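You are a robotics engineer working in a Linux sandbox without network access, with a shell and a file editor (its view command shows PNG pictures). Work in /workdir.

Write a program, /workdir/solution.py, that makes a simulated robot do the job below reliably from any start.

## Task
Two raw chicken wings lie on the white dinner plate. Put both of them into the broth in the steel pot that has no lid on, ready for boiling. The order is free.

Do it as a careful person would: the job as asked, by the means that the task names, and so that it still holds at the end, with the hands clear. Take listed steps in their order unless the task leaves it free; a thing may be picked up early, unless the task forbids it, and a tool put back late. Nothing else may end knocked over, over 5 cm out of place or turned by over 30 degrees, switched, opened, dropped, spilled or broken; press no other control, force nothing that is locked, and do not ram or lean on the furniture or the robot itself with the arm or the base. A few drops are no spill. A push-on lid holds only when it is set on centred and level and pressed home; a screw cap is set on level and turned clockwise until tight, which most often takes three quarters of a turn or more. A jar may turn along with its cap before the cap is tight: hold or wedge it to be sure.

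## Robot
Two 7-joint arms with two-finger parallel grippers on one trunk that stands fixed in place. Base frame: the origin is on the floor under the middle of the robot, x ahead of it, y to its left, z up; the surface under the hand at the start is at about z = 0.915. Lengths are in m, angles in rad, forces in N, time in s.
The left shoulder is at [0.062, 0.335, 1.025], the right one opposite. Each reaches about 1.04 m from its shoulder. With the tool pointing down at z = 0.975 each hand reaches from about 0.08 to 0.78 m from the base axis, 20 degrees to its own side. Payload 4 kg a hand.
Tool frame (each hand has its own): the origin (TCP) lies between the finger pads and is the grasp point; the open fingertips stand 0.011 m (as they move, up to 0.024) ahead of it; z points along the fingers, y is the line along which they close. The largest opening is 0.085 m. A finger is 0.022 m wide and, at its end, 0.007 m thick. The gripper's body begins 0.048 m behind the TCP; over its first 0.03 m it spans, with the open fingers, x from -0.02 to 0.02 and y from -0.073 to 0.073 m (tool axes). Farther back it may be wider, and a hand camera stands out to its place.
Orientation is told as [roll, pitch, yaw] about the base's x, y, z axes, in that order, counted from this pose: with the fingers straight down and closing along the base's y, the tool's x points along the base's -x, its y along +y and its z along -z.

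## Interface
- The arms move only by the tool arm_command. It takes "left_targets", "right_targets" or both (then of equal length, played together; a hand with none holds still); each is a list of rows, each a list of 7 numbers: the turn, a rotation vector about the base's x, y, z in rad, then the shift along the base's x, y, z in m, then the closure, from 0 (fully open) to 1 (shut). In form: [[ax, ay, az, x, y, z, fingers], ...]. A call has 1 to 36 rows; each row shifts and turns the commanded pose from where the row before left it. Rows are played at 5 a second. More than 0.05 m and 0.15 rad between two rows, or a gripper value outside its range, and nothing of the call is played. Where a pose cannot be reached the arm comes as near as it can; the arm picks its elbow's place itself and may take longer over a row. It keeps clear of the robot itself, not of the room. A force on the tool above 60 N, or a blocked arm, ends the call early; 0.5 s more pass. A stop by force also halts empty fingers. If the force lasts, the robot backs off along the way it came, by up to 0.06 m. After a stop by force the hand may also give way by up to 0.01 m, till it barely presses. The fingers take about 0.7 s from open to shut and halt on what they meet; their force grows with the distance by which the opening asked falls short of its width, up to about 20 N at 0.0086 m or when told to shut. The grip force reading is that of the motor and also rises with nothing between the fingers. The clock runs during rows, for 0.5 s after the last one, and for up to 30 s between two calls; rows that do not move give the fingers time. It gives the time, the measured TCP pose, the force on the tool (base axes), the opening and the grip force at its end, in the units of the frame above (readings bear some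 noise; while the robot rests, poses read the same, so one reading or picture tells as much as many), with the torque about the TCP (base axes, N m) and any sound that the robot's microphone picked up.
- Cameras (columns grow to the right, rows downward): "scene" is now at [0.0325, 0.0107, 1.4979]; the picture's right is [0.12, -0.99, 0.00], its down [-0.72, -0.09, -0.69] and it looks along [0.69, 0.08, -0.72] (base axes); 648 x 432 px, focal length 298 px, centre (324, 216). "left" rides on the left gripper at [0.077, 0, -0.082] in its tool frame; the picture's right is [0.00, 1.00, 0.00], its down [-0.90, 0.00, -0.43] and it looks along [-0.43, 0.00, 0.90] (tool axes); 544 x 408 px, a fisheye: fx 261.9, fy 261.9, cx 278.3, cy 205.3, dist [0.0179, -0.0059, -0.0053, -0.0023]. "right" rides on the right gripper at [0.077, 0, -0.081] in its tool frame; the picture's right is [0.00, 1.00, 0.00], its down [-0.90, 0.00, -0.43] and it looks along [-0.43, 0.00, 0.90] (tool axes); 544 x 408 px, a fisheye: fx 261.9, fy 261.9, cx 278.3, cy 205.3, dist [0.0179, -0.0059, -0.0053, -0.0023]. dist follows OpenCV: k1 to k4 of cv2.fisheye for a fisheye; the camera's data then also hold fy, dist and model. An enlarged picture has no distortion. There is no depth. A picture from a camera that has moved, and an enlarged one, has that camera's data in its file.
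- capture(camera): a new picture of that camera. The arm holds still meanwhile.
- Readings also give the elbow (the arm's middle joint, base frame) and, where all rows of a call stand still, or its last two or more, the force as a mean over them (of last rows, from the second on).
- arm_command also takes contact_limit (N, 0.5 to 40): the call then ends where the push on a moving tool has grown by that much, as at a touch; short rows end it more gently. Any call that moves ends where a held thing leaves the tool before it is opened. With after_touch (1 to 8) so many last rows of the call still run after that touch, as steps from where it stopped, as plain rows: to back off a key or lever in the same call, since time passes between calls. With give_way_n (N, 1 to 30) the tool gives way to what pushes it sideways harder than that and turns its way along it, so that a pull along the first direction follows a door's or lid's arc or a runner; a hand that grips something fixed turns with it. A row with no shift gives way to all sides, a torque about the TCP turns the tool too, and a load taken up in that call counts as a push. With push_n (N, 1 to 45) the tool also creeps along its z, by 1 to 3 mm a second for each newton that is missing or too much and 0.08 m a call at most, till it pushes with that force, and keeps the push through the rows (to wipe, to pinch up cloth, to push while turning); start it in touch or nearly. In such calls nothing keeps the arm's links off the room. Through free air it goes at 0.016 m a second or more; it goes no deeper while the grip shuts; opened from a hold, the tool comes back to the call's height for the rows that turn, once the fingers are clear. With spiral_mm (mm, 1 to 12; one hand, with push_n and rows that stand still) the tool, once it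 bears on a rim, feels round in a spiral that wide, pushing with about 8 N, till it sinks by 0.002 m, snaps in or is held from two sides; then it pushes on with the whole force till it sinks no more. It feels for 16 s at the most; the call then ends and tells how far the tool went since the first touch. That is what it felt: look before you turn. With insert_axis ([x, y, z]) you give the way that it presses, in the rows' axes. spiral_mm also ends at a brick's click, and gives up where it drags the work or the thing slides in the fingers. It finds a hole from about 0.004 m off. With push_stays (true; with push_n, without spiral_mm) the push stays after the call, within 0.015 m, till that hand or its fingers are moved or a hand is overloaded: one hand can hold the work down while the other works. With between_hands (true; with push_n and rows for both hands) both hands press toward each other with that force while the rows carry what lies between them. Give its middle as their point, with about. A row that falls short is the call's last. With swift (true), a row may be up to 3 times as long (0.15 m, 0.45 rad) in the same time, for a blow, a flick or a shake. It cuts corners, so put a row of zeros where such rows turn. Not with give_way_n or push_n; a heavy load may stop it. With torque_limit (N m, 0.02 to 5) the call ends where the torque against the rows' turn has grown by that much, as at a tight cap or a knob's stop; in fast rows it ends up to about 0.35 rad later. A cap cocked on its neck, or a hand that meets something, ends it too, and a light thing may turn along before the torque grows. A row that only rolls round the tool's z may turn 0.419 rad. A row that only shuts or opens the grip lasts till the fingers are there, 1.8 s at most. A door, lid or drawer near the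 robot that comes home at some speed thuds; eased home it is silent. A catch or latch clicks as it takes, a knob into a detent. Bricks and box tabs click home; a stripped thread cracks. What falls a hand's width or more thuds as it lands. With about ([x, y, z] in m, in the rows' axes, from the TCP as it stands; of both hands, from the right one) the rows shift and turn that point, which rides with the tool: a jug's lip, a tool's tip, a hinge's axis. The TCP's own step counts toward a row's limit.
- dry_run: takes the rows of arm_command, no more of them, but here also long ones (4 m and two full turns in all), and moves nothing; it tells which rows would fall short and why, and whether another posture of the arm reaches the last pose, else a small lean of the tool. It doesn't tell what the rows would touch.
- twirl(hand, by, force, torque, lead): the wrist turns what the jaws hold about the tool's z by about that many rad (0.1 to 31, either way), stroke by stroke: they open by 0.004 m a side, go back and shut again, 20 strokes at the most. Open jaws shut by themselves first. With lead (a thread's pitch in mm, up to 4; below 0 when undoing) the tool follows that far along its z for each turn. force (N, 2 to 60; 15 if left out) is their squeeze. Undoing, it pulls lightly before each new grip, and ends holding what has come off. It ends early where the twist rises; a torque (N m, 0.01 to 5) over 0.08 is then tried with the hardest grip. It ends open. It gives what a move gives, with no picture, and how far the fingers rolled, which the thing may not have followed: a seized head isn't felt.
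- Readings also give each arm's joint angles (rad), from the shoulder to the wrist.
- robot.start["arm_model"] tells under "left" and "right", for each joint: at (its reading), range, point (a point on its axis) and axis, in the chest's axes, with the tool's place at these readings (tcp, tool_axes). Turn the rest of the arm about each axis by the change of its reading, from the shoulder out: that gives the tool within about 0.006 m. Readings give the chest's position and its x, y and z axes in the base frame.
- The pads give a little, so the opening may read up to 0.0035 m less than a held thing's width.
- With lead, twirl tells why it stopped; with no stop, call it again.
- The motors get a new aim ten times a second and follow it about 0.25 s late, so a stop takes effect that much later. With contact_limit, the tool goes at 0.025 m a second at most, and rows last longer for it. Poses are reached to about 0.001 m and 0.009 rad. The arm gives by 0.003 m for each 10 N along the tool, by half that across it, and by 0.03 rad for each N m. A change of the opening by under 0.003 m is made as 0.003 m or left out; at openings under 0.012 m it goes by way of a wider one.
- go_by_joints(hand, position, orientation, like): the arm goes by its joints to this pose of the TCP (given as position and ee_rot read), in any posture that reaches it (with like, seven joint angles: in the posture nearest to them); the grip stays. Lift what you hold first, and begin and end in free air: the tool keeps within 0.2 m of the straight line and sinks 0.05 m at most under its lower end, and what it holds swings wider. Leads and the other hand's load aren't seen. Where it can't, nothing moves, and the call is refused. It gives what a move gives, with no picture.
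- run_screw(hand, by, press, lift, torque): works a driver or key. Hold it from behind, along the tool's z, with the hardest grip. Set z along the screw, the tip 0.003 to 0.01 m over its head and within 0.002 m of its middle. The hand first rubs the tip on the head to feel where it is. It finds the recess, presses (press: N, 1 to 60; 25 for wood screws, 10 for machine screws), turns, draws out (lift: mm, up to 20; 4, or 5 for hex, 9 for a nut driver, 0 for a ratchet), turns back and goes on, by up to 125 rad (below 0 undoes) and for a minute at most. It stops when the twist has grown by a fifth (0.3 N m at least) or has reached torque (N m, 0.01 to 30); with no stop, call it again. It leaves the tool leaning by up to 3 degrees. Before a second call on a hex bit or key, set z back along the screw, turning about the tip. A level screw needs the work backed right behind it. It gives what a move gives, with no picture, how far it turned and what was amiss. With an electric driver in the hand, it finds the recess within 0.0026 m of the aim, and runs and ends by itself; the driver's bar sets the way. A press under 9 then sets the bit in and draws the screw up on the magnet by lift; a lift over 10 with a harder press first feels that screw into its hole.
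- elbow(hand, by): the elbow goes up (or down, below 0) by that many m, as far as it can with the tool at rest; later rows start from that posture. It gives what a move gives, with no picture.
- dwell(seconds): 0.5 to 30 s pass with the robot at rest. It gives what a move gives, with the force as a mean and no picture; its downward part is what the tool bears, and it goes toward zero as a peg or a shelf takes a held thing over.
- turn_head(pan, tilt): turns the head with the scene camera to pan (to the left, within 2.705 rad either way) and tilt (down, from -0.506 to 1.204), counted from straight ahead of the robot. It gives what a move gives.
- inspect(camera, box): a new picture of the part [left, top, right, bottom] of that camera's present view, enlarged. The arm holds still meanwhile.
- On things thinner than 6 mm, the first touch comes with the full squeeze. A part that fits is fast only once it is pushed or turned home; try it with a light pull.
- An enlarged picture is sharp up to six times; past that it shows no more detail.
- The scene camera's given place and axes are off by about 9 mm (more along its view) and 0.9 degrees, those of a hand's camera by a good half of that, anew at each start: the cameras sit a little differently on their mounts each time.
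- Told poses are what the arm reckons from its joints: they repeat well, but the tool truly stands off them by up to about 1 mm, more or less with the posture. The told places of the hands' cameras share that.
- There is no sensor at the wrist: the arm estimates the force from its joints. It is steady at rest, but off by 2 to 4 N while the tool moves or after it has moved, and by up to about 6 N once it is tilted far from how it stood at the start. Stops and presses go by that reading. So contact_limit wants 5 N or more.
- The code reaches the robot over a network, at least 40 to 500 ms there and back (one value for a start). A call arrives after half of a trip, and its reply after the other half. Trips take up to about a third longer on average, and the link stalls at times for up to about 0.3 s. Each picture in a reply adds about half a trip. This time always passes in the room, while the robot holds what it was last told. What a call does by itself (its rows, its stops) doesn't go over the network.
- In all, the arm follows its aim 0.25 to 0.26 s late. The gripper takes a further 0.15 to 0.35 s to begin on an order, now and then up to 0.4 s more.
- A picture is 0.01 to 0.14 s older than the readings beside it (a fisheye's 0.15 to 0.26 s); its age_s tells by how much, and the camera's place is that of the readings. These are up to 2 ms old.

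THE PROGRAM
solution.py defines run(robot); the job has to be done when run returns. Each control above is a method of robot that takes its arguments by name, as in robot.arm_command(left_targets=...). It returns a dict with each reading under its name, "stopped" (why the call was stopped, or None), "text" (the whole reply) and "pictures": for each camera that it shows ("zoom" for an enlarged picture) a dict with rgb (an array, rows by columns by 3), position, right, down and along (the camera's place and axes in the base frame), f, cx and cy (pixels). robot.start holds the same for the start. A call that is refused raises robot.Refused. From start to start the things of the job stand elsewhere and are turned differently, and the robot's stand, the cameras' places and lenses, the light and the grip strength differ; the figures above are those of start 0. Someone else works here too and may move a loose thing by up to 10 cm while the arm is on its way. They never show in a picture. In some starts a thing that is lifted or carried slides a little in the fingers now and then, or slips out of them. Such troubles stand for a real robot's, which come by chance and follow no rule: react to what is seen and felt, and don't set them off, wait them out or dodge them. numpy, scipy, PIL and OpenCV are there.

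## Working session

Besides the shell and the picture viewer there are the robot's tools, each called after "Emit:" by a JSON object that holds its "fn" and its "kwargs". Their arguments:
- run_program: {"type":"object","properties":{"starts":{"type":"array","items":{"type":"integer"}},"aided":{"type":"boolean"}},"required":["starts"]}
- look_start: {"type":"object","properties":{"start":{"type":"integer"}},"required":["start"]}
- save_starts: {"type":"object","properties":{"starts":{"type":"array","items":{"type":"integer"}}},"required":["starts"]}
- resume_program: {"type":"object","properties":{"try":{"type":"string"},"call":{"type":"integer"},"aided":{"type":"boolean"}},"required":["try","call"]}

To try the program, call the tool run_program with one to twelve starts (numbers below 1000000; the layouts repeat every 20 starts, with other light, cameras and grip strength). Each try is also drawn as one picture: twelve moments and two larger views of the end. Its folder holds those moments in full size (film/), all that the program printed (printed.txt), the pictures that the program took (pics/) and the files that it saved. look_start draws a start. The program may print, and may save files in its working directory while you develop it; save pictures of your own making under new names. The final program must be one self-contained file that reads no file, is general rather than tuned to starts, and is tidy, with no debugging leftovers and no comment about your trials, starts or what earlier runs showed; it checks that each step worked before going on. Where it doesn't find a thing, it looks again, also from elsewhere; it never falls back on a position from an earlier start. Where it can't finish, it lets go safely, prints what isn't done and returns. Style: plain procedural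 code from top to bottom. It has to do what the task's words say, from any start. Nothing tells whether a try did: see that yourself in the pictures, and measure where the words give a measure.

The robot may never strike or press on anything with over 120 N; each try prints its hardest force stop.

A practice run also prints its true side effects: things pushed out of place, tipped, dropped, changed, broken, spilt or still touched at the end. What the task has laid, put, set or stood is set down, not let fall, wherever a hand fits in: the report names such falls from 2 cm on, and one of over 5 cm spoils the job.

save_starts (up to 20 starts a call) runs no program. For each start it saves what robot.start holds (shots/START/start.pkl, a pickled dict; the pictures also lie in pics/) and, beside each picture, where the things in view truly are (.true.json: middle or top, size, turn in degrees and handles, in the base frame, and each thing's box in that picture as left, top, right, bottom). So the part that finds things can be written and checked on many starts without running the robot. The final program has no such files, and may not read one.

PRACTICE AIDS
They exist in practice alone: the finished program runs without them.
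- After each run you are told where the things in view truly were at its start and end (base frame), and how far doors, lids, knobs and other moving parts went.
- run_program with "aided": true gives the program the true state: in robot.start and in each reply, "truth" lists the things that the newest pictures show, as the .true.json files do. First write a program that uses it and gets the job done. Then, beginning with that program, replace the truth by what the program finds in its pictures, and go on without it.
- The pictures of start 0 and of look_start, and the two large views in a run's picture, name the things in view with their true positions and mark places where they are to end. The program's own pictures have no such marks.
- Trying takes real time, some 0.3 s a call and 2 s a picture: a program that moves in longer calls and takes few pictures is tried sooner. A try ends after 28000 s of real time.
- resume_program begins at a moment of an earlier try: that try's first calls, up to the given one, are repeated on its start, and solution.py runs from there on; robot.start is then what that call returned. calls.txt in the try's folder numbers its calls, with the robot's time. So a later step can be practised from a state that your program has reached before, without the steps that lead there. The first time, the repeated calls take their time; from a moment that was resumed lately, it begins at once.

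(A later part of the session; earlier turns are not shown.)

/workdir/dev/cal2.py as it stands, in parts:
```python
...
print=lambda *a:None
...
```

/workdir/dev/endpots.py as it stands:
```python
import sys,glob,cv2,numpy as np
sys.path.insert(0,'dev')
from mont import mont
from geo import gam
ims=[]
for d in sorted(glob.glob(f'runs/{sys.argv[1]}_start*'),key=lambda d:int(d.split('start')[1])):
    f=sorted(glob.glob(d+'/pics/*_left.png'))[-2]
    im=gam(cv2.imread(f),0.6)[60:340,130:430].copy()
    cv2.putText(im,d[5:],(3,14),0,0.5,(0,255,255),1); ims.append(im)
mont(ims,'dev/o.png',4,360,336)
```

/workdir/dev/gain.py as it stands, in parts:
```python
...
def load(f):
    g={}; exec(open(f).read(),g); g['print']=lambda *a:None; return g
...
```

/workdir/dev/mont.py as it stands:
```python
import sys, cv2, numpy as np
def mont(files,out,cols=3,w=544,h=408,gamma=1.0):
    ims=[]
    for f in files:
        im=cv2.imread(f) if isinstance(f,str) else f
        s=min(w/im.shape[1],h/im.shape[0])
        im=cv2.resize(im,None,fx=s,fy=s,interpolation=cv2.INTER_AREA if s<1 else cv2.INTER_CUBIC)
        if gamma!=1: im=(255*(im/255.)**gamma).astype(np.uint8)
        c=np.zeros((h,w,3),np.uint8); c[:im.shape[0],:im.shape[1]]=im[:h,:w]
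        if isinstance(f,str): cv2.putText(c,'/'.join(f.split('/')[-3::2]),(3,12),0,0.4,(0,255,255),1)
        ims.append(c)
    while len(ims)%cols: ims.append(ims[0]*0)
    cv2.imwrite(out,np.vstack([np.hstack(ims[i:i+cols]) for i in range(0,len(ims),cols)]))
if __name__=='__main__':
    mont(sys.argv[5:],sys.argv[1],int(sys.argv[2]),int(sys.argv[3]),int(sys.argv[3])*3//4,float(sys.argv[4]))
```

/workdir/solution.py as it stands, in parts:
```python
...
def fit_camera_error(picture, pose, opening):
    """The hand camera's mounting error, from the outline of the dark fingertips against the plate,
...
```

Emit:
{"fn": "run_program", "kwargs": {"starts": [7310,7311,7312,7313,7314,7315,7316,7317,7318,7319,7320,7321]}}

```text
start 7310: the program ran to its end; ended at 122 s after 62 calls; force stops 0; side effects: none; picture: runs/047_start7310/film.png
truly, at the start (base frame, m): chicken wing middle [0.414, -0.12, 0.938]; stock pot middle [0.68, 0.033, 1.003], turned -90.0 degrees; chicken wing middle [0.317, -0.122, 0.936]; dinner plate middle [0.36, -0.12, 0.927], turned -90.0 degrees; salt canister lid middle [0.789, 0.327, 1.06], turned -28.0 degrees; trivet middle [0.62, 0.64, 0.924], turned -90.0 degrees; red salt canister middle [0.789, 0.327, 0.989], turned -28.0 degrees
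truly, at the end (base frame, m): stock pot middle [0.68, 0.033, 1.003], turned -90.0 degrees; dinner plate middle [0.36, -0.12, 0.927], turned -90.0 degrees; foam meat tray middle [0.623, -0.281, 0.938], turned -97.0 degrees; soaked meat pad middle [0.622, -0.283, 0.922], its own corners [[0.566, -0.141, 0.921], [0.529, -0.397, 0.921], [0.669, -0.42, 0.928], [0.708, -0.168, 0.925]], 100% lying open; salt canister lid middle [0.789, 0.327, 1.06], turned -28.0 degrees
truly, parts that move: top pantry drawers pan drawer slides from 0 (shut) to 475 (open) mm: 0 at the start, 0 to 0 on the way, 0 at the end; left rear knob turns from 180 (shut) to 0 (open) degrees: 180 at the start, 180 to 180 on the way, 180 at the end; left front knob turns from 180 (shut) to 0 (open) degrees: 180 at the start, 180 to 180 on the way, 180 at the end; timer start button slides from 0 (shut) to 4 (open) mm: -0 at the start, -0 to -0 on the way, -0 at the end; middle pantry drawers pan drawer slides from 0 (shut) to 475 (open) mm: 0 at the start, 0 to 0 on the way, 0 at the end
Both wings lie in the broth.

start 7311: the program ran to its end; ended at 123 s after 63 calls; force stops 0; side effects: none; picture: runs/047_start7311/film.png
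truly, at the start (base frame, m): chicken wing middle [0.414, -0.07, 0.938]; stock pot middle [0.68, 0.083, 1.003], turned -90.0 degrees; chicken wing middle [0.317, -0.072, 0.936]; dinner plate middle [0.36, -0.07, 0.927], turned -90.0 degrees; salt canister lid middle [0.789, 0.377, 1.06], turned -28.0 degrees; red salt canister middle [0.789, 0.377, 0.989], turned -28.0 degrees
truly, at the end (base frame, m): stock pot middle [0.68, 0.083, 1.003], turned -90.0 degrees; salt canister lid middle [0.789, 0.377, 1.06], turned -28.0 degrees; foam meat tray middle [0.623, -0.231, 0.938], turned -97.0 degrees; soaked meat pad middle [0.622, -0.233, 0.922], its own corners [[0.566, -0.091, 0.921], [0.529, -0.347, 0.921], [0.669, -0.37, 0.928], [0.708, -0.118, 0.925]], 100% lying open; dinner plate middle [0.36, -0.07, 0.927], turned -90.0 degrees
truly, parts that move: top pantry drawers pan drawer slides from 0 (shut) to 475 (open) mm: 0 at the start, 0 to 0 on the way, 0 at the end; left rear knob turns from 180 (shut) to 0 (open) degrees: 180 at the start, 180 to 180 on the way, 180 at the end; left front knob turns from 180 (shut) to 0 (open) degrees: 180 at the start, 180 to 180 on the way, 180 at the end; middle pantry drawers pan drawer slides from 0 (shut) to 475 (open) mm: 0 at the start, 0 to 0 on the way, 0 at the end; timer start button slides from 0 (shut) to 4 (open) mm: -0 at the start, -0 to -0 on the way, -0 at the end
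Both wings lie in the broth.

start 7312: the program ran to its end; ended at 117 s after 62 calls; force stops 0; side effects: none; picture: runs/047_start7312/film.png
truly, at the start (base frame, m): chicken wing middle [0.414, -0.02, 0.938]; stock pot middle [0.68, 0.133, 1.003], turned -90.0 degrees; chicken wing middle [0.317, -0.022, 0.936]; foam meat tray middle [0.623, -0.181, 0.938], turned -97.0 degrees; soaked meat pad middle [0.622, -0.183, 0.922], its own corners [[0.566, -0.041, 0.921], [0.529, -0.297, 0.921], [0.669, -0.32, 0.928], [0.708, -0.068, 0.925]], 100% lying open; dinner plate middle [0.36, -0.02, 0.927], turned -90.0 degrees; tongs middle [0.656, -0.545, 0.93], turned 0.0 degrees; top pantry drawers pan drawer middle [0.447, -0.08, 0.782], slid to 0.0 (shut 0.0, open 0.475)
truly, at the end (base frame, m): stock pot middle [0.68, 0.133, 1.003], turned -90.0 degrees; salt canister lid middle [0.789, 0.427, 1.06], turned -28.0 degrees; dinner plate middle [0.36, -0.02, 0.927], turned -90.0 degrees; tongs middle [0.656, -0.545, 0.93], turned 0.0 degrees
truly, parts that move: top pantry drawers pan drawer slides from 0 (shut) to 475 (open) mm: 0 at the start, 0 to 0 on the way, 0 at the end; left rear knob turns from 180 (shut) to 0 (open) degrees: 180 at the start, 180 to 180 on the way, 180 at the end; left front knob turns from 180 (shut) to 0 (open) degrees: 180 at the start, 180 to 180 on the way, 180 at the end; middle pantry drawers pan drawer slides from 0 (shut) to 475 (open) mm: 0 at the start, 0 to 0 on the way, 0 at the end; timer start button slides from 0 (shut) to 4 (open) mm: -0 at the start, -0 to -0 on the way, -0 at the end
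Both wings lie in the broth.

start 7313: the program ran to its end; ended at 116 s after 63 calls; force stops 0; side effects: none; picture: runs/047_start7313/film.png
truly, at the start (base frame, m): chicken wing middle [0.414, -0.12, 0.938]; stock pot middle [0.68, 0.033, 1.003], turned -90.0 degrees; chicken wing middle [0.317, -0.122, 0.936]; dinner plate middle [0.36, -0.12, 0.927], turned -90.0 degrees; salt canister lid middle [0.789, 0.327, 1.06], turned -28.0 degrees; trivet middle [0.62, 0.64, 0.924], turned -90.0 degrees; red salt canister middle [0.789, 0.327, 0.989], turned -28.0 degrees
truly, at the end (base frame, m): stock pot middle [0.68, 0.033, 1.003], turned -90.0 degrees; dinner plate middle [0.36, -0.12, 0.927], turned -90.0 degrees; foam meat tray middle [0.623, -0.281, 0.938], turned -97.0 degrees; soaked meat pad middle [0.622, -0.283, 0.922], its own corners [[0.566, -0.141, 0.921], [0.529, -0.397, 0.921], [0.669, -0.42, 0.928], [0.708, -0.168, 0.925]], 100% lying open; salt canister lid middle [0.789, 0.327, 1.06], turned -28.0 degrees
truly, parts that move: top pantry drawers pan drawer slides from 0 (shut) to 475 (open) mm: 0 at the start, 0 to 0 on the way, 0 at the end; left rear knob turns from 180 (shut) to 0 (open) degrees: 180 at the start, 180 to 180 on the way, 180 at the end; left front knob turns from 180 (shut) to 0 (open) degrees: 180 at the start, 180 to 180 on the way, 180 at the end; middle pantry drawers pan drawer slides from 0 (shut) to 475 (open) mm: 0 at the start, 0 to 0 on the way, 0 at the end; timer start button slides from 0 (shut) to 4 (open) mm: -0 at the start, -0 to -0 on the way, -0 at the end
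Both wings lie in the broth.

start 7314: the program ran to its end; ended at 126 s after 65 calls; force stops 0; side effects: none; picture: runs/047_start7314/film.png
truly, at the start (base frame, m): chicken wing middle [0.414, -0.07, 0.938]; stock pot middle [0.68, 0.083, 1.003], turned -90.0 degrees; chicken wing middle [0.317, -0.072, 0.936]; dinner plate middle [0.36, -0.07, 0.927], turned -90.0 degrees; foam meat tray middle [0.623, -0.231, 0.938], turned -97.0 degrees; soaked meat pad middle [0.622, -0.233, 0.922], its own corners [[0.566, -0.091, 0.921], [0.529, -0.347, 0.921], [0.669, -0.37, 0.928], [0.708, -0.118, 0.925]], 100% lying open; top pantry drawers pan drawer middle [0.447, -0.13, 0.782], slid to 0.0 (shut 0.0, open 0.475); salt canister lid middle [0.789, 0.377, 1.06], turned -28.0 degrees; tongs middle [0.656, -0.595, 0.93], turned 0.0 degrees; red salt canister middle [0.789, 0.377, 0.989], turned -28.0 degrees
truly, at the end (base frame, m): stock pot middle [0.68, 0.083, 1.003], turned -90.0 degrees; salt canister lid middle [0.789, 0.377, 1.06], turned -28.0 degrees; foam meat tray middle [0.623, -0.231, 0.938], turned -97.0 degrees; soaked meat pad middle [0.622, -0.233, 0.922], its own corners [[0.566, -0.091, 0.921], [0.529, -0.347, 0.921], [0.669, -0.37, 0.928], [0.708, -0.118, 0.925]], 100% lying open; dinner plate middle [0.36, -0.07, 0.927], turned -90.0 degrees
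truly, parts that move: top pantry drawers pan drawer slides from 0 (shut) to 475 (open) mm: 0 at the start, 0 to 0 on the way, 0 at the end; left rear knob turns from 180 (shut) to 0 (open) degrees: 180 at the start, 180 to 180 on the way, 180 at the end; left front knob turns from 180 (shut) to 0 (open) degrees: 180 at the start, 180 to 180 on the way, 180 at the end; timer start button slides from 0 (shut) to 4 (open) mm: -0 at the start, -0 to -0 on the way, -0 at the end; middle pantry drawers pan drawer slides from 0 (shut) to 475 (open) mm: 0 at the start, 0 to 0 on the way, 0 at the end
Both wings lie in the broth.

start 7315: the program ran to its end; ended at 117 s after 64 calls; force stops 0; side effects: none; picture: runs/047_start7315/film.png
truly, at the start (base frame, m): chicken wing middle [0.414, -0.12, 0.938]; stock pot middle [0.68, 0.033, 1.003], turned -90.0 degrees; chicken wing middle [0.317, -0.122, 0.936]; dinner plate middle [0.36, -0.12, 0.927], turned -90.0 degrees; salt canister lid middle [0.789, 0.327, 1.06], turned -28.0 degrees; trivet middle [0.62, 0.64, 0.924], turned -90.0 degrees; red salt canister middle [0.789, 0.327, 0.989], turned -28.0 degrees
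truly, at the end (base frame, m): stock pot middle [0.68, 0.033, 1.003], turned -90.0 degrees; dinner plate middle [0.36, -0.12, 0.927], turned -90.0 degrees; foam meat tray middle [0.623, -0.281, 0.938], turned -97.0 degrees; soaked meat pad middle [0.622, -0.283, 0.922], its own corners [[0.566, -0.141, 0.921], [0.529, -0.397, 0.921], [0.669, -0.42, 0.928], [0.708, -0.168, 0.925]], 100% lying open; salt canister lid middle [0.789, 0.327, 1.06], turned -28.0 degrees
truly, parts that move: top pantry drawers pan drawer slides from 0 (shut) to 475 (open) mm: 0 at the start, 0 to 0 on the way, 0 at the end; left rear knob turns from 180 (shut) to 0 (open) degrees: 180 at the start, 180 to 180 on the way, 180 at the end; left front knob turns from 180 (shut) to 0 (open) degrees: 180 at the start, 180 to 180 on the way, 180 at the end; middle pantry drawers pan drawer slides from 0 (shut) to 475 (open) mm: 0 at the start, 0 to 0 on the way, 0 at the end; timer start button slides from 0 (shut) to 4 (open) mm: -0 at the start, -0 to -0 on the way, -0 at the end
Both wings lie in the broth.

start 7316: the program ran to its end; ended at 116 s after 63 calls; force stops 0; side effects: none; picture: runs/047_start7316/film.png
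truly, at the start (base frame, m): chicken wing middle [0.414, -0.07, 0.938]; stock pot middle [0.68, 0.083, 1.003], turned -90.0 degrees; chicken wing middle [0.317, -0.072, 0.936]; dinner plate middle [0.36, -0.07, 0.927], turned -90.0 degrees; foam meat tray middle [0.623, -0.231, 0.938], turned -97.0 degrees; soaked meat pad middle [0.622, -0.233, 0.922], its own corners [[0.566, -0.091, 0.921], [0.529, -0.347, 0.921], [0.669, -0.37, 0.928], [0.708, -0.118, 0.925]], 100% lying open; top pantry drawers pan drawer middle [0.447, -0.13, 0.782], slid to 0.0 (shut 0.0, open 0.475); salt canister lid middle [0.789, 0.377, 1.06], turned -28.0 degrees; tongs middle [0.656, -0.595, 0.93], turned 0.0 degrees; red salt canister middle [0.789, 0.377, 0.989], turned -28.0 degrees
truly, at the end (base frame, m): stock pot middle [0.68, 0.083, 1.003], turned -90.0 degrees; salt canister lid middle [0.789, 0.377, 1.06], turned -28.0 degrees; foam meat tray middle [0.623, -0.231, 0.938], turned -97.0 degrees; soaked meat pad middle [0.622, -0.233, 0.922], its own corners [[0.566, -0.091, 0.921], [0.529, -0.347, 0.921], [0.669, -0.37, 0.928], [0.708, -0.118, 0.925]], 100% lying open; dinner plate middle [0.36, -0.07, 0.927], turned -90.0 degrees
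truly, parts that move: top pantry drawers pan drawer slides from 0 (shut) to 475 (open) mm: 0 at the start, 0 to 0 on the way, 0 at the end; left rear knob turns from 180 (shut) to 0 (open) degrees: 180 at the start, 180 to 180 on the way, 180 at the end; left front knob turns from 180 (shut) to 0 (open) degrees: 180 at the start, 180 to 180 on the way, 180 at the end; middle pantry drawers pan drawer slides from 0 (shut) to 475 (open) mm: 0 at the start, 0 to 0 on the way, 0 at the end; timer start button slides from 0 (shut) to 4 (open) mm: -0 at the start, -0 to -0 on the way, -0 at the end
Both wings lie in the broth.

start 7317: the program ran to its end; ended at 131 s after 62 calls; force stops 0; side effects: none; picture: runs/047_start7317/film.png
truly, at the start (base frame, m): chicken wing middle [0.414, -0.07, 0.938]; stock pot middle [0.68, 0.083, 1.003], turned -90.0 degrees; chicken wing middle [0.317, -0.072, 0.936]; dinner plate middle [0.36, -0.07, 0.927], turned -90.0 degrees; foam meat tray middle [0.623, -0.231, 0.938], turned -97.0 degrees; soaked meat pad middle [0.622, -0.233, 0.922], its own corners [[0.566, -0.091, 0.921], [0.529, -0.347, 0.921], [0.669, -0.37, 0.928], [0.708, -0.118, 0.925]], 100% lying open; top pantry drawers pan drawer middle [0.447, -0.13, 0.782], slid to 0.0 (shut 0.0, open 0.475); tongs middle [0.656, -0.595, 0.93], turned 0.0 degrees
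truly, at the end (base frame, m): stock pot middle [0.68, 0.083, 1.003], turned -90.0 degrees; salt canister lid middle [0.789, 0.377, 1.06], turned -28.0 degrees; foam meat tray middle [0.623, -0.231, 0.938], turned -97.0 degrees; soaked meat pad middle [0.622, -0.233, 0.922], its own corners [[0.566, -0.091, 0.921], [0.529, -0.347, 0.921], [0.669, -0.37, 0.928], [0.708, -0.118, 0.925]], 100% lying open; dinner plate middle [0.36, -0.07, 0.927], turned -90.0 degrees
truly, parts that move: top pantry drawers pan drawer slides from 0 (shut) to 475 (open) mm: 0 at the start, 0 to 0 on the way, 0 at the end; left rear knob turns from 180 (shut) to 0 (open) degrees: 180 at the start, 180 to 180 on the way, 180 at the end; left front knob turns from 180 (shut) to 0 (open) degrees: 180 at the start, 180 to 180 on the way, 180 at the end; timer start button slides from 0 (shut) to 4 (open) mm: -0 at the start, -0 to -0 on the way, -0 at the end; middle pantry drawers pan drawer slides from 0 (shut) to 475 (open) mm: 0 at the start, 0 to 0 on the way, 0 at the end
Both wings lie in the broth.

start 7318: the program ran to its end; ended at 127 s after 63 calls; force stops 0; side effects: none; picture: runs/047_start7318/film.png
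truly, at the start (base frame, m): chicken wing middle [0.414, -0.07, 0.938]; stock pot middle [0.68, 0.083, 1.003], turned -90.0 degrees; chicken wing middle [0.317, -0.072, 0.936]; dinner plate middle [0.36, -0.07, 0.927], turned -90.0 degrees; salt canister lid middle [0.789, 0.377, 1.06], turned -28.0 degrees; red salt canister middle [0.789, 0.377, 0.989], turned -28.0 degrees
truly, at the end (base frame, m): stock pot middle [0.68, 0.083, 1.003], turned -90.0 degrees; salt canister lid middle [0.789, 0.377, 1.06], turned -28.0 degrees; foam meat tray middle [0.623, -0.231, 0.938], turned -97.0 degrees; soaked meat pad middle [0.622, -0.233, 0.922], its own corners [[0.566, -0.091, 0.921], [0.529, -0.347, 0.921], [0.669, -0.37, 0.928], [0.708, -0.118, 0.925]], 100% lying open; dinner plate middle [0.36, -0.07, 0.927], turned -90.0 degrees
truly, parts that move: top pantry drawers pan drawer slides from 0 (shut) to 475 (open) mm: 0 at the start, 0 to 0 on the way, 0 at the end; left rear knob turns from 180 (shut) to 0 (open) degrees: 180 at the start, 180 to 180 on the way, 180 at the end; left front knob turns from 180 (shut) to 0 (open) degrees: 180 at the start, 180 to 180 on the way, 180 at the end; timer start button slides from 0 (shut) to 4 (open) mm: -0 at the start, -0 to -0 on the way, -0 at the end; middle pantry drawers pan drawer slides from 0 (shut) to 475 (open) mm: 0 at the start, 0 to 0 on the way, 0 at the end
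Both wings lie in the broth.

start 7319: the program ran to its end; ended at 136 s after 64 calls; force stops 0; side effects: none; picture: runs/047_start7319/film.png
truly, at the start (base frame, m): chicken wing middle [0.414, -0.07, 0.938]; stock pot middle [0.68, 0.083, 1.003], turned -90.0 degrees; chicken wing middle [0.317, -0.072, 0.936]; dinner plate middle [0.36, -0.07, 0.927], turned -90.0 degrees; salt canister lid middle [0.789, 0.377, 1.06], turned -28.0 degrees; red salt canister middle [0.789, 0.377, 0.989], turned -28.0 degrees
truly, at the end (base frame, m): stock pot middle [0.68, 0.083, 1.003], turned -90.0 degrees; salt canister lid middle [0.789, 0.377, 1.06], turned -28.0 degrees; foam meat tray middle [0.623, -0.231, 0.938], turned -97.0 degrees; soaked meat pad middle [0.622, -0.233, 0.922], its own corners [[0.566, -0.091, 0.921], [0.529, -0.347, 0.921], [0.669, -0.37, 0.928], [0.708, -0.118, 0.925]], 100% lying open; dinner plate middle [0.36, -0.07, 0.927], turned -90.0 degrees
truly, parts that move: top pantry drawers pan drawer slides from 0 (shut) to 475 (open) mm: 0 at the start, 0 to 0 on the way, 0 at the end; left rear knob turns from 180 (shut) to 0 (open) degrees: 180 at the start, 180 to 180 on the way, 180 at the end; left front knob turns from 180 (shut) to 0 (open) degrees: 180 at the start, 180 to 180 on the way, 180 at the end; middle pantry drawers pan drawer slides from 0 (shut) to 475 (open) mm: 0 at the start, 0 to 0 on the way, 0 at the end; timer start button slides from 0 (shut) to 4 (open) mm: -0 at the start, -0 to -0 on the way, -0 at the end
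Both wings lie in the broth.

start 7320: the program ran to its end; ended at 116 s after 62 calls; force stops 0; side effects: none; picture: runs/047_start7320/film.png
truly, at the start (base frame, m): chicken wing middle [0.414, -0.02, 0.938]; stock pot middle [0.68, 0.133, 1.003], turned -90.0 degrees; chicken wing middle [0.317, -0.022, 0.936]; foam meat tray middle [0.623, -0.181, 0.938], turned -97.0 degrees; soaked meat pad middle [0.622, -0.183, 0.922], its own corners [[0.566, -0.041, 0.921], [0.529, -0.297, 0.921], [0.669, -0.32, 0.928], [0.708, -0.068, 0.925]], 100% lying open; dinner plate middle [0.36, -0.02, 0.927], turned -90.0 degrees; tongs middle [0.656, -0.545, 0.93], turned 0.0 degrees; top pantry drawers pan drawer middle [0.447, -0.08, 0.782], slid to 0.0 (shut 0.0, open 0.475)
truly, at the end (base frame, m): stock pot middle [0.68, 0.133, 1.003], turned -90.0 degrees; salt canister lid middle [0.789, 0.427, 1.06], turned -28.0 degrees; tongs middle [0.656, -0.545, 0.93], turned 0.0 degrees; dinner plate middle [0.36, -0.02, 0.927], turned -90.0 degrees
truly, parts that move: top pantry drawers pan drawer slides from 0 (shut) to 475 (open) mm: 0 at the start, 0 to 0 on the way, 0 at the end; left rear knob turns from 180 (shut) to 0 (open) degrees: 180 at the start, 180 to 180 on the way, 180 at the end; left front knob turns from 180 (shut) to 0 (open) degrees: 180 at the start, 180 to 180 on the way, 180 at the end; middle pantry drawers pan drawer slides from 0 (shut) to 475 (open) mm: 0 at the start, 0 to 0 on the way, 0 at the end; timer start button slides from 0 (shut) to 4 (open) mm: -0 at the start, -0 to -0 on the way, -0 at the end
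Both wings lie in the broth.

start 7321: the program ran to its end; ended at 116 s after 62 calls; force stops 0; side effects: none; picture: runs/047_start7321/film.png
truly, at the start (base frame, m): chicken wing middle [0.414, -0.12, 0.938]; stock pot middle [0.68, 0.033, 1.003], turned -90.0 degrees; chicken wing middle [0.317, -0.122, 0.936]; dinner plate middle [0.36, -0.12, 0.927], turned -90.0 degrees; salt canister lid middle [0.789, 0.327, 1.06], turned -28.0 degrees; trivet middle [0.62, 0.64, 0.924], turned -90.0 degrees; red salt canister middle [0.789, 0.327, 0.989], turned -28.0 degrees
truly, at the end (base frame, m): stock pot middle [0.68, 0.033, 1.003], turned -90.0 degrees; dinner plate middle [0.36, -0.12, 0.927], turned -90.0 degrees; foam meat tray middle [0.623, -0.281, 0.938], turned -97.0 degrees; soaked meat pad middle [0.622, -0.283, 0.922], its own corners [[0.566, -0.141, 0.921], [0.529, -0.397, 0.921], [0.669, -0.42, 0.928], [0.708, -0.168, 0.925]], 100% lying open; salt canister lid middle [0.789, 0.327, 1.06], turned -28.0 degrees
truly, parts that move: top pantry drawers pan drawer slides from 0 (shut) to 475 (open) mm: 0 at the start, 0 to 0 on the way, 0 at the end; left rear knob turns from 180 (shut) to 0 (open) degrees: 180 at the start, 180 to 180 on the way, 180 at the end; left front knob turns from 180 (shut) to 0 (open) degrees: 180 at the start, 180 to 180 on the way, 180 at the end; timer start button slides from 0 (shut) to 4 (open) mm: -0 at the start, -0 to -0 on the way, -0 at the end; middle pantry drawers pan drawer slides from 0 (shut) to 475 (open) mm: 0 at the start, 0 to 0 on the way, 0 at the end
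Both wings lie in the broth.
```

```bash
cd /workdir; python3 - <<'EOF'
import sys,glob,pickle,numpy as np
sys.path.insert(0,'dev')
import final_v3 as N
v={}
for f in sorted(glob.glob('runs/0[1-4]*/log.pkl')):
    s=f.split('/')[1].split('start')[-1]
    if s in v: continue
    L=pickle.load(open(f,'rb'))
    if len(L)<2: continue
    pic,rig,pose=L[1]
    if abs(pose[2]-1.05)>0.01 or np.any(rig.get('camera_error',0)): continue
    e,fit=N.fit_camera_error(pic,pose,0.085); v[s]=(round(float(fit),2),(e*1000).round(1))
print(len(v),[(k,x[0]) for k,x in sorted(v.items(),key=lambda kv:kv[1][0])[:8]])
EOF
python3 dev/endpots.py 047; for d in runs/047_start*; do cmp $d/solution.py solution.py; done; md5sum solution.py; grep -nE "open\(|pickle|#DEV|truth|start [0-9]" solution.py; python3 -m pyflakes solution.py 2>/dev/null; wc -l solution.py
```

```text
27 [('28', 0.64), ('5003', 0.68), ('27', 0.71), ('5002', 0.71), ('102', 0.72), ('35', 0.73), ('101', 0.73), ('5004', 0.73)]
e403ee1e99027e12a3da516f48428004  solution.py
883 solution.py
```

View /workdir/dev/o.png

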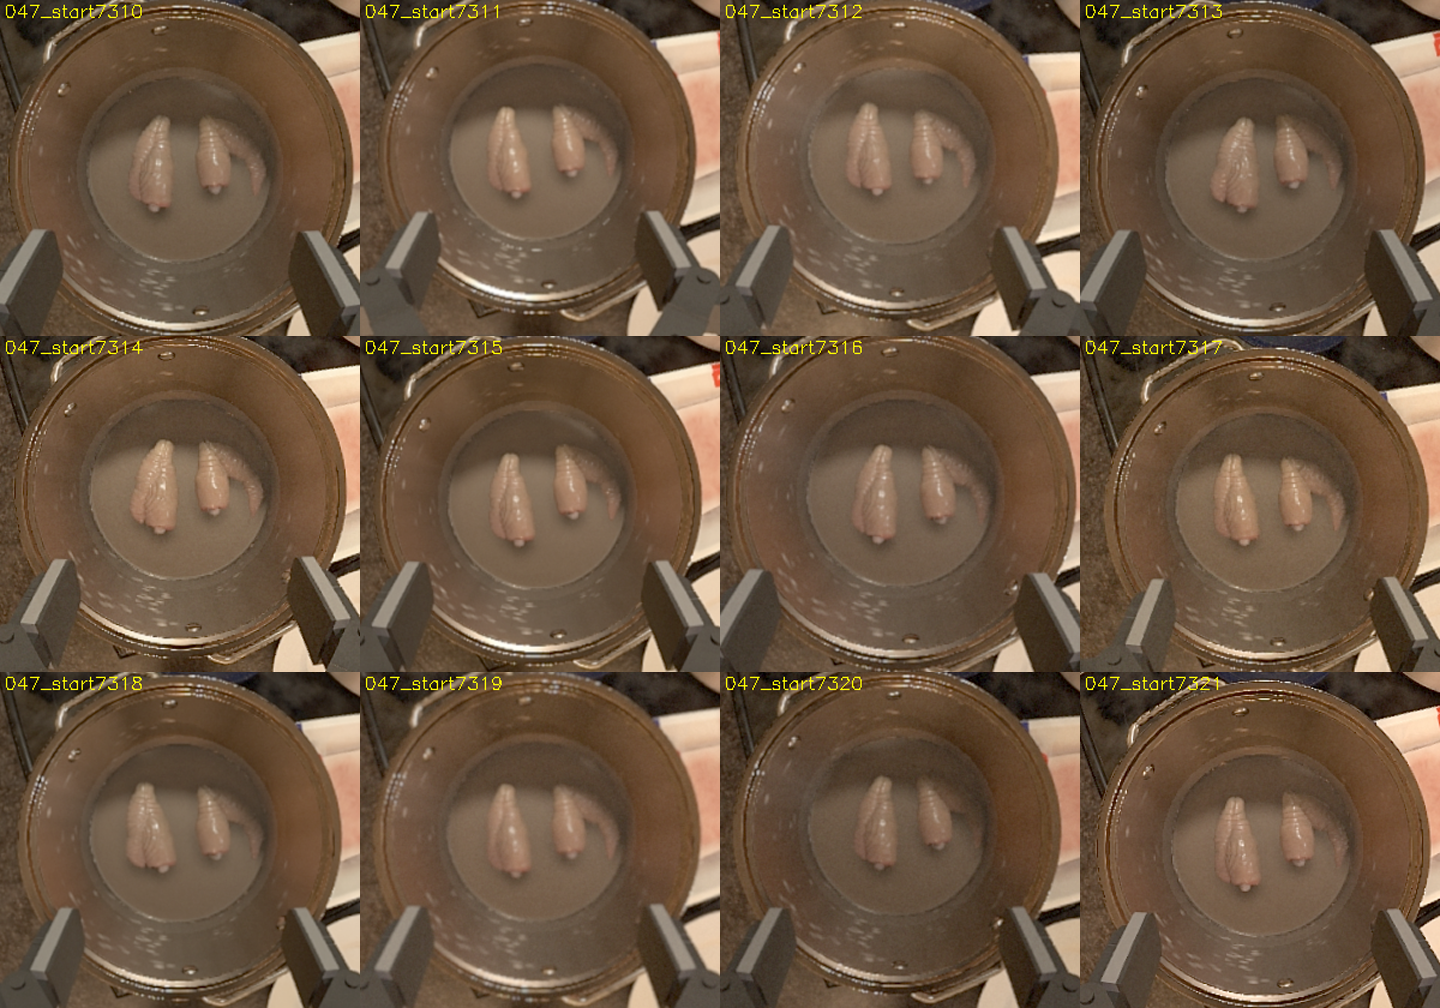

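```bash
cd /workdir; python3 dev/endpots.py 045; for d in runs/045_start*; do cmp $d/solution.py solution.py; done; cmp solution.py dev/final_v3.py && echo final
```

```text
final
```

View /workdir/dev/o.png

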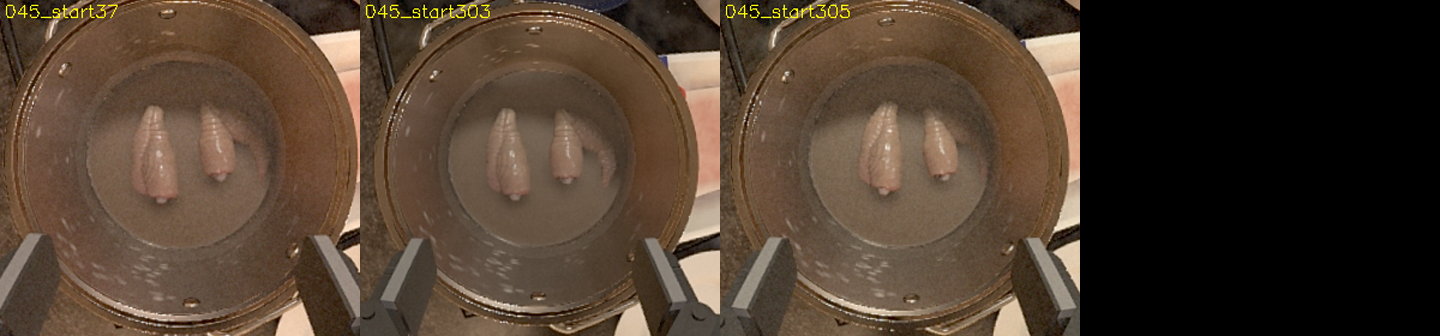

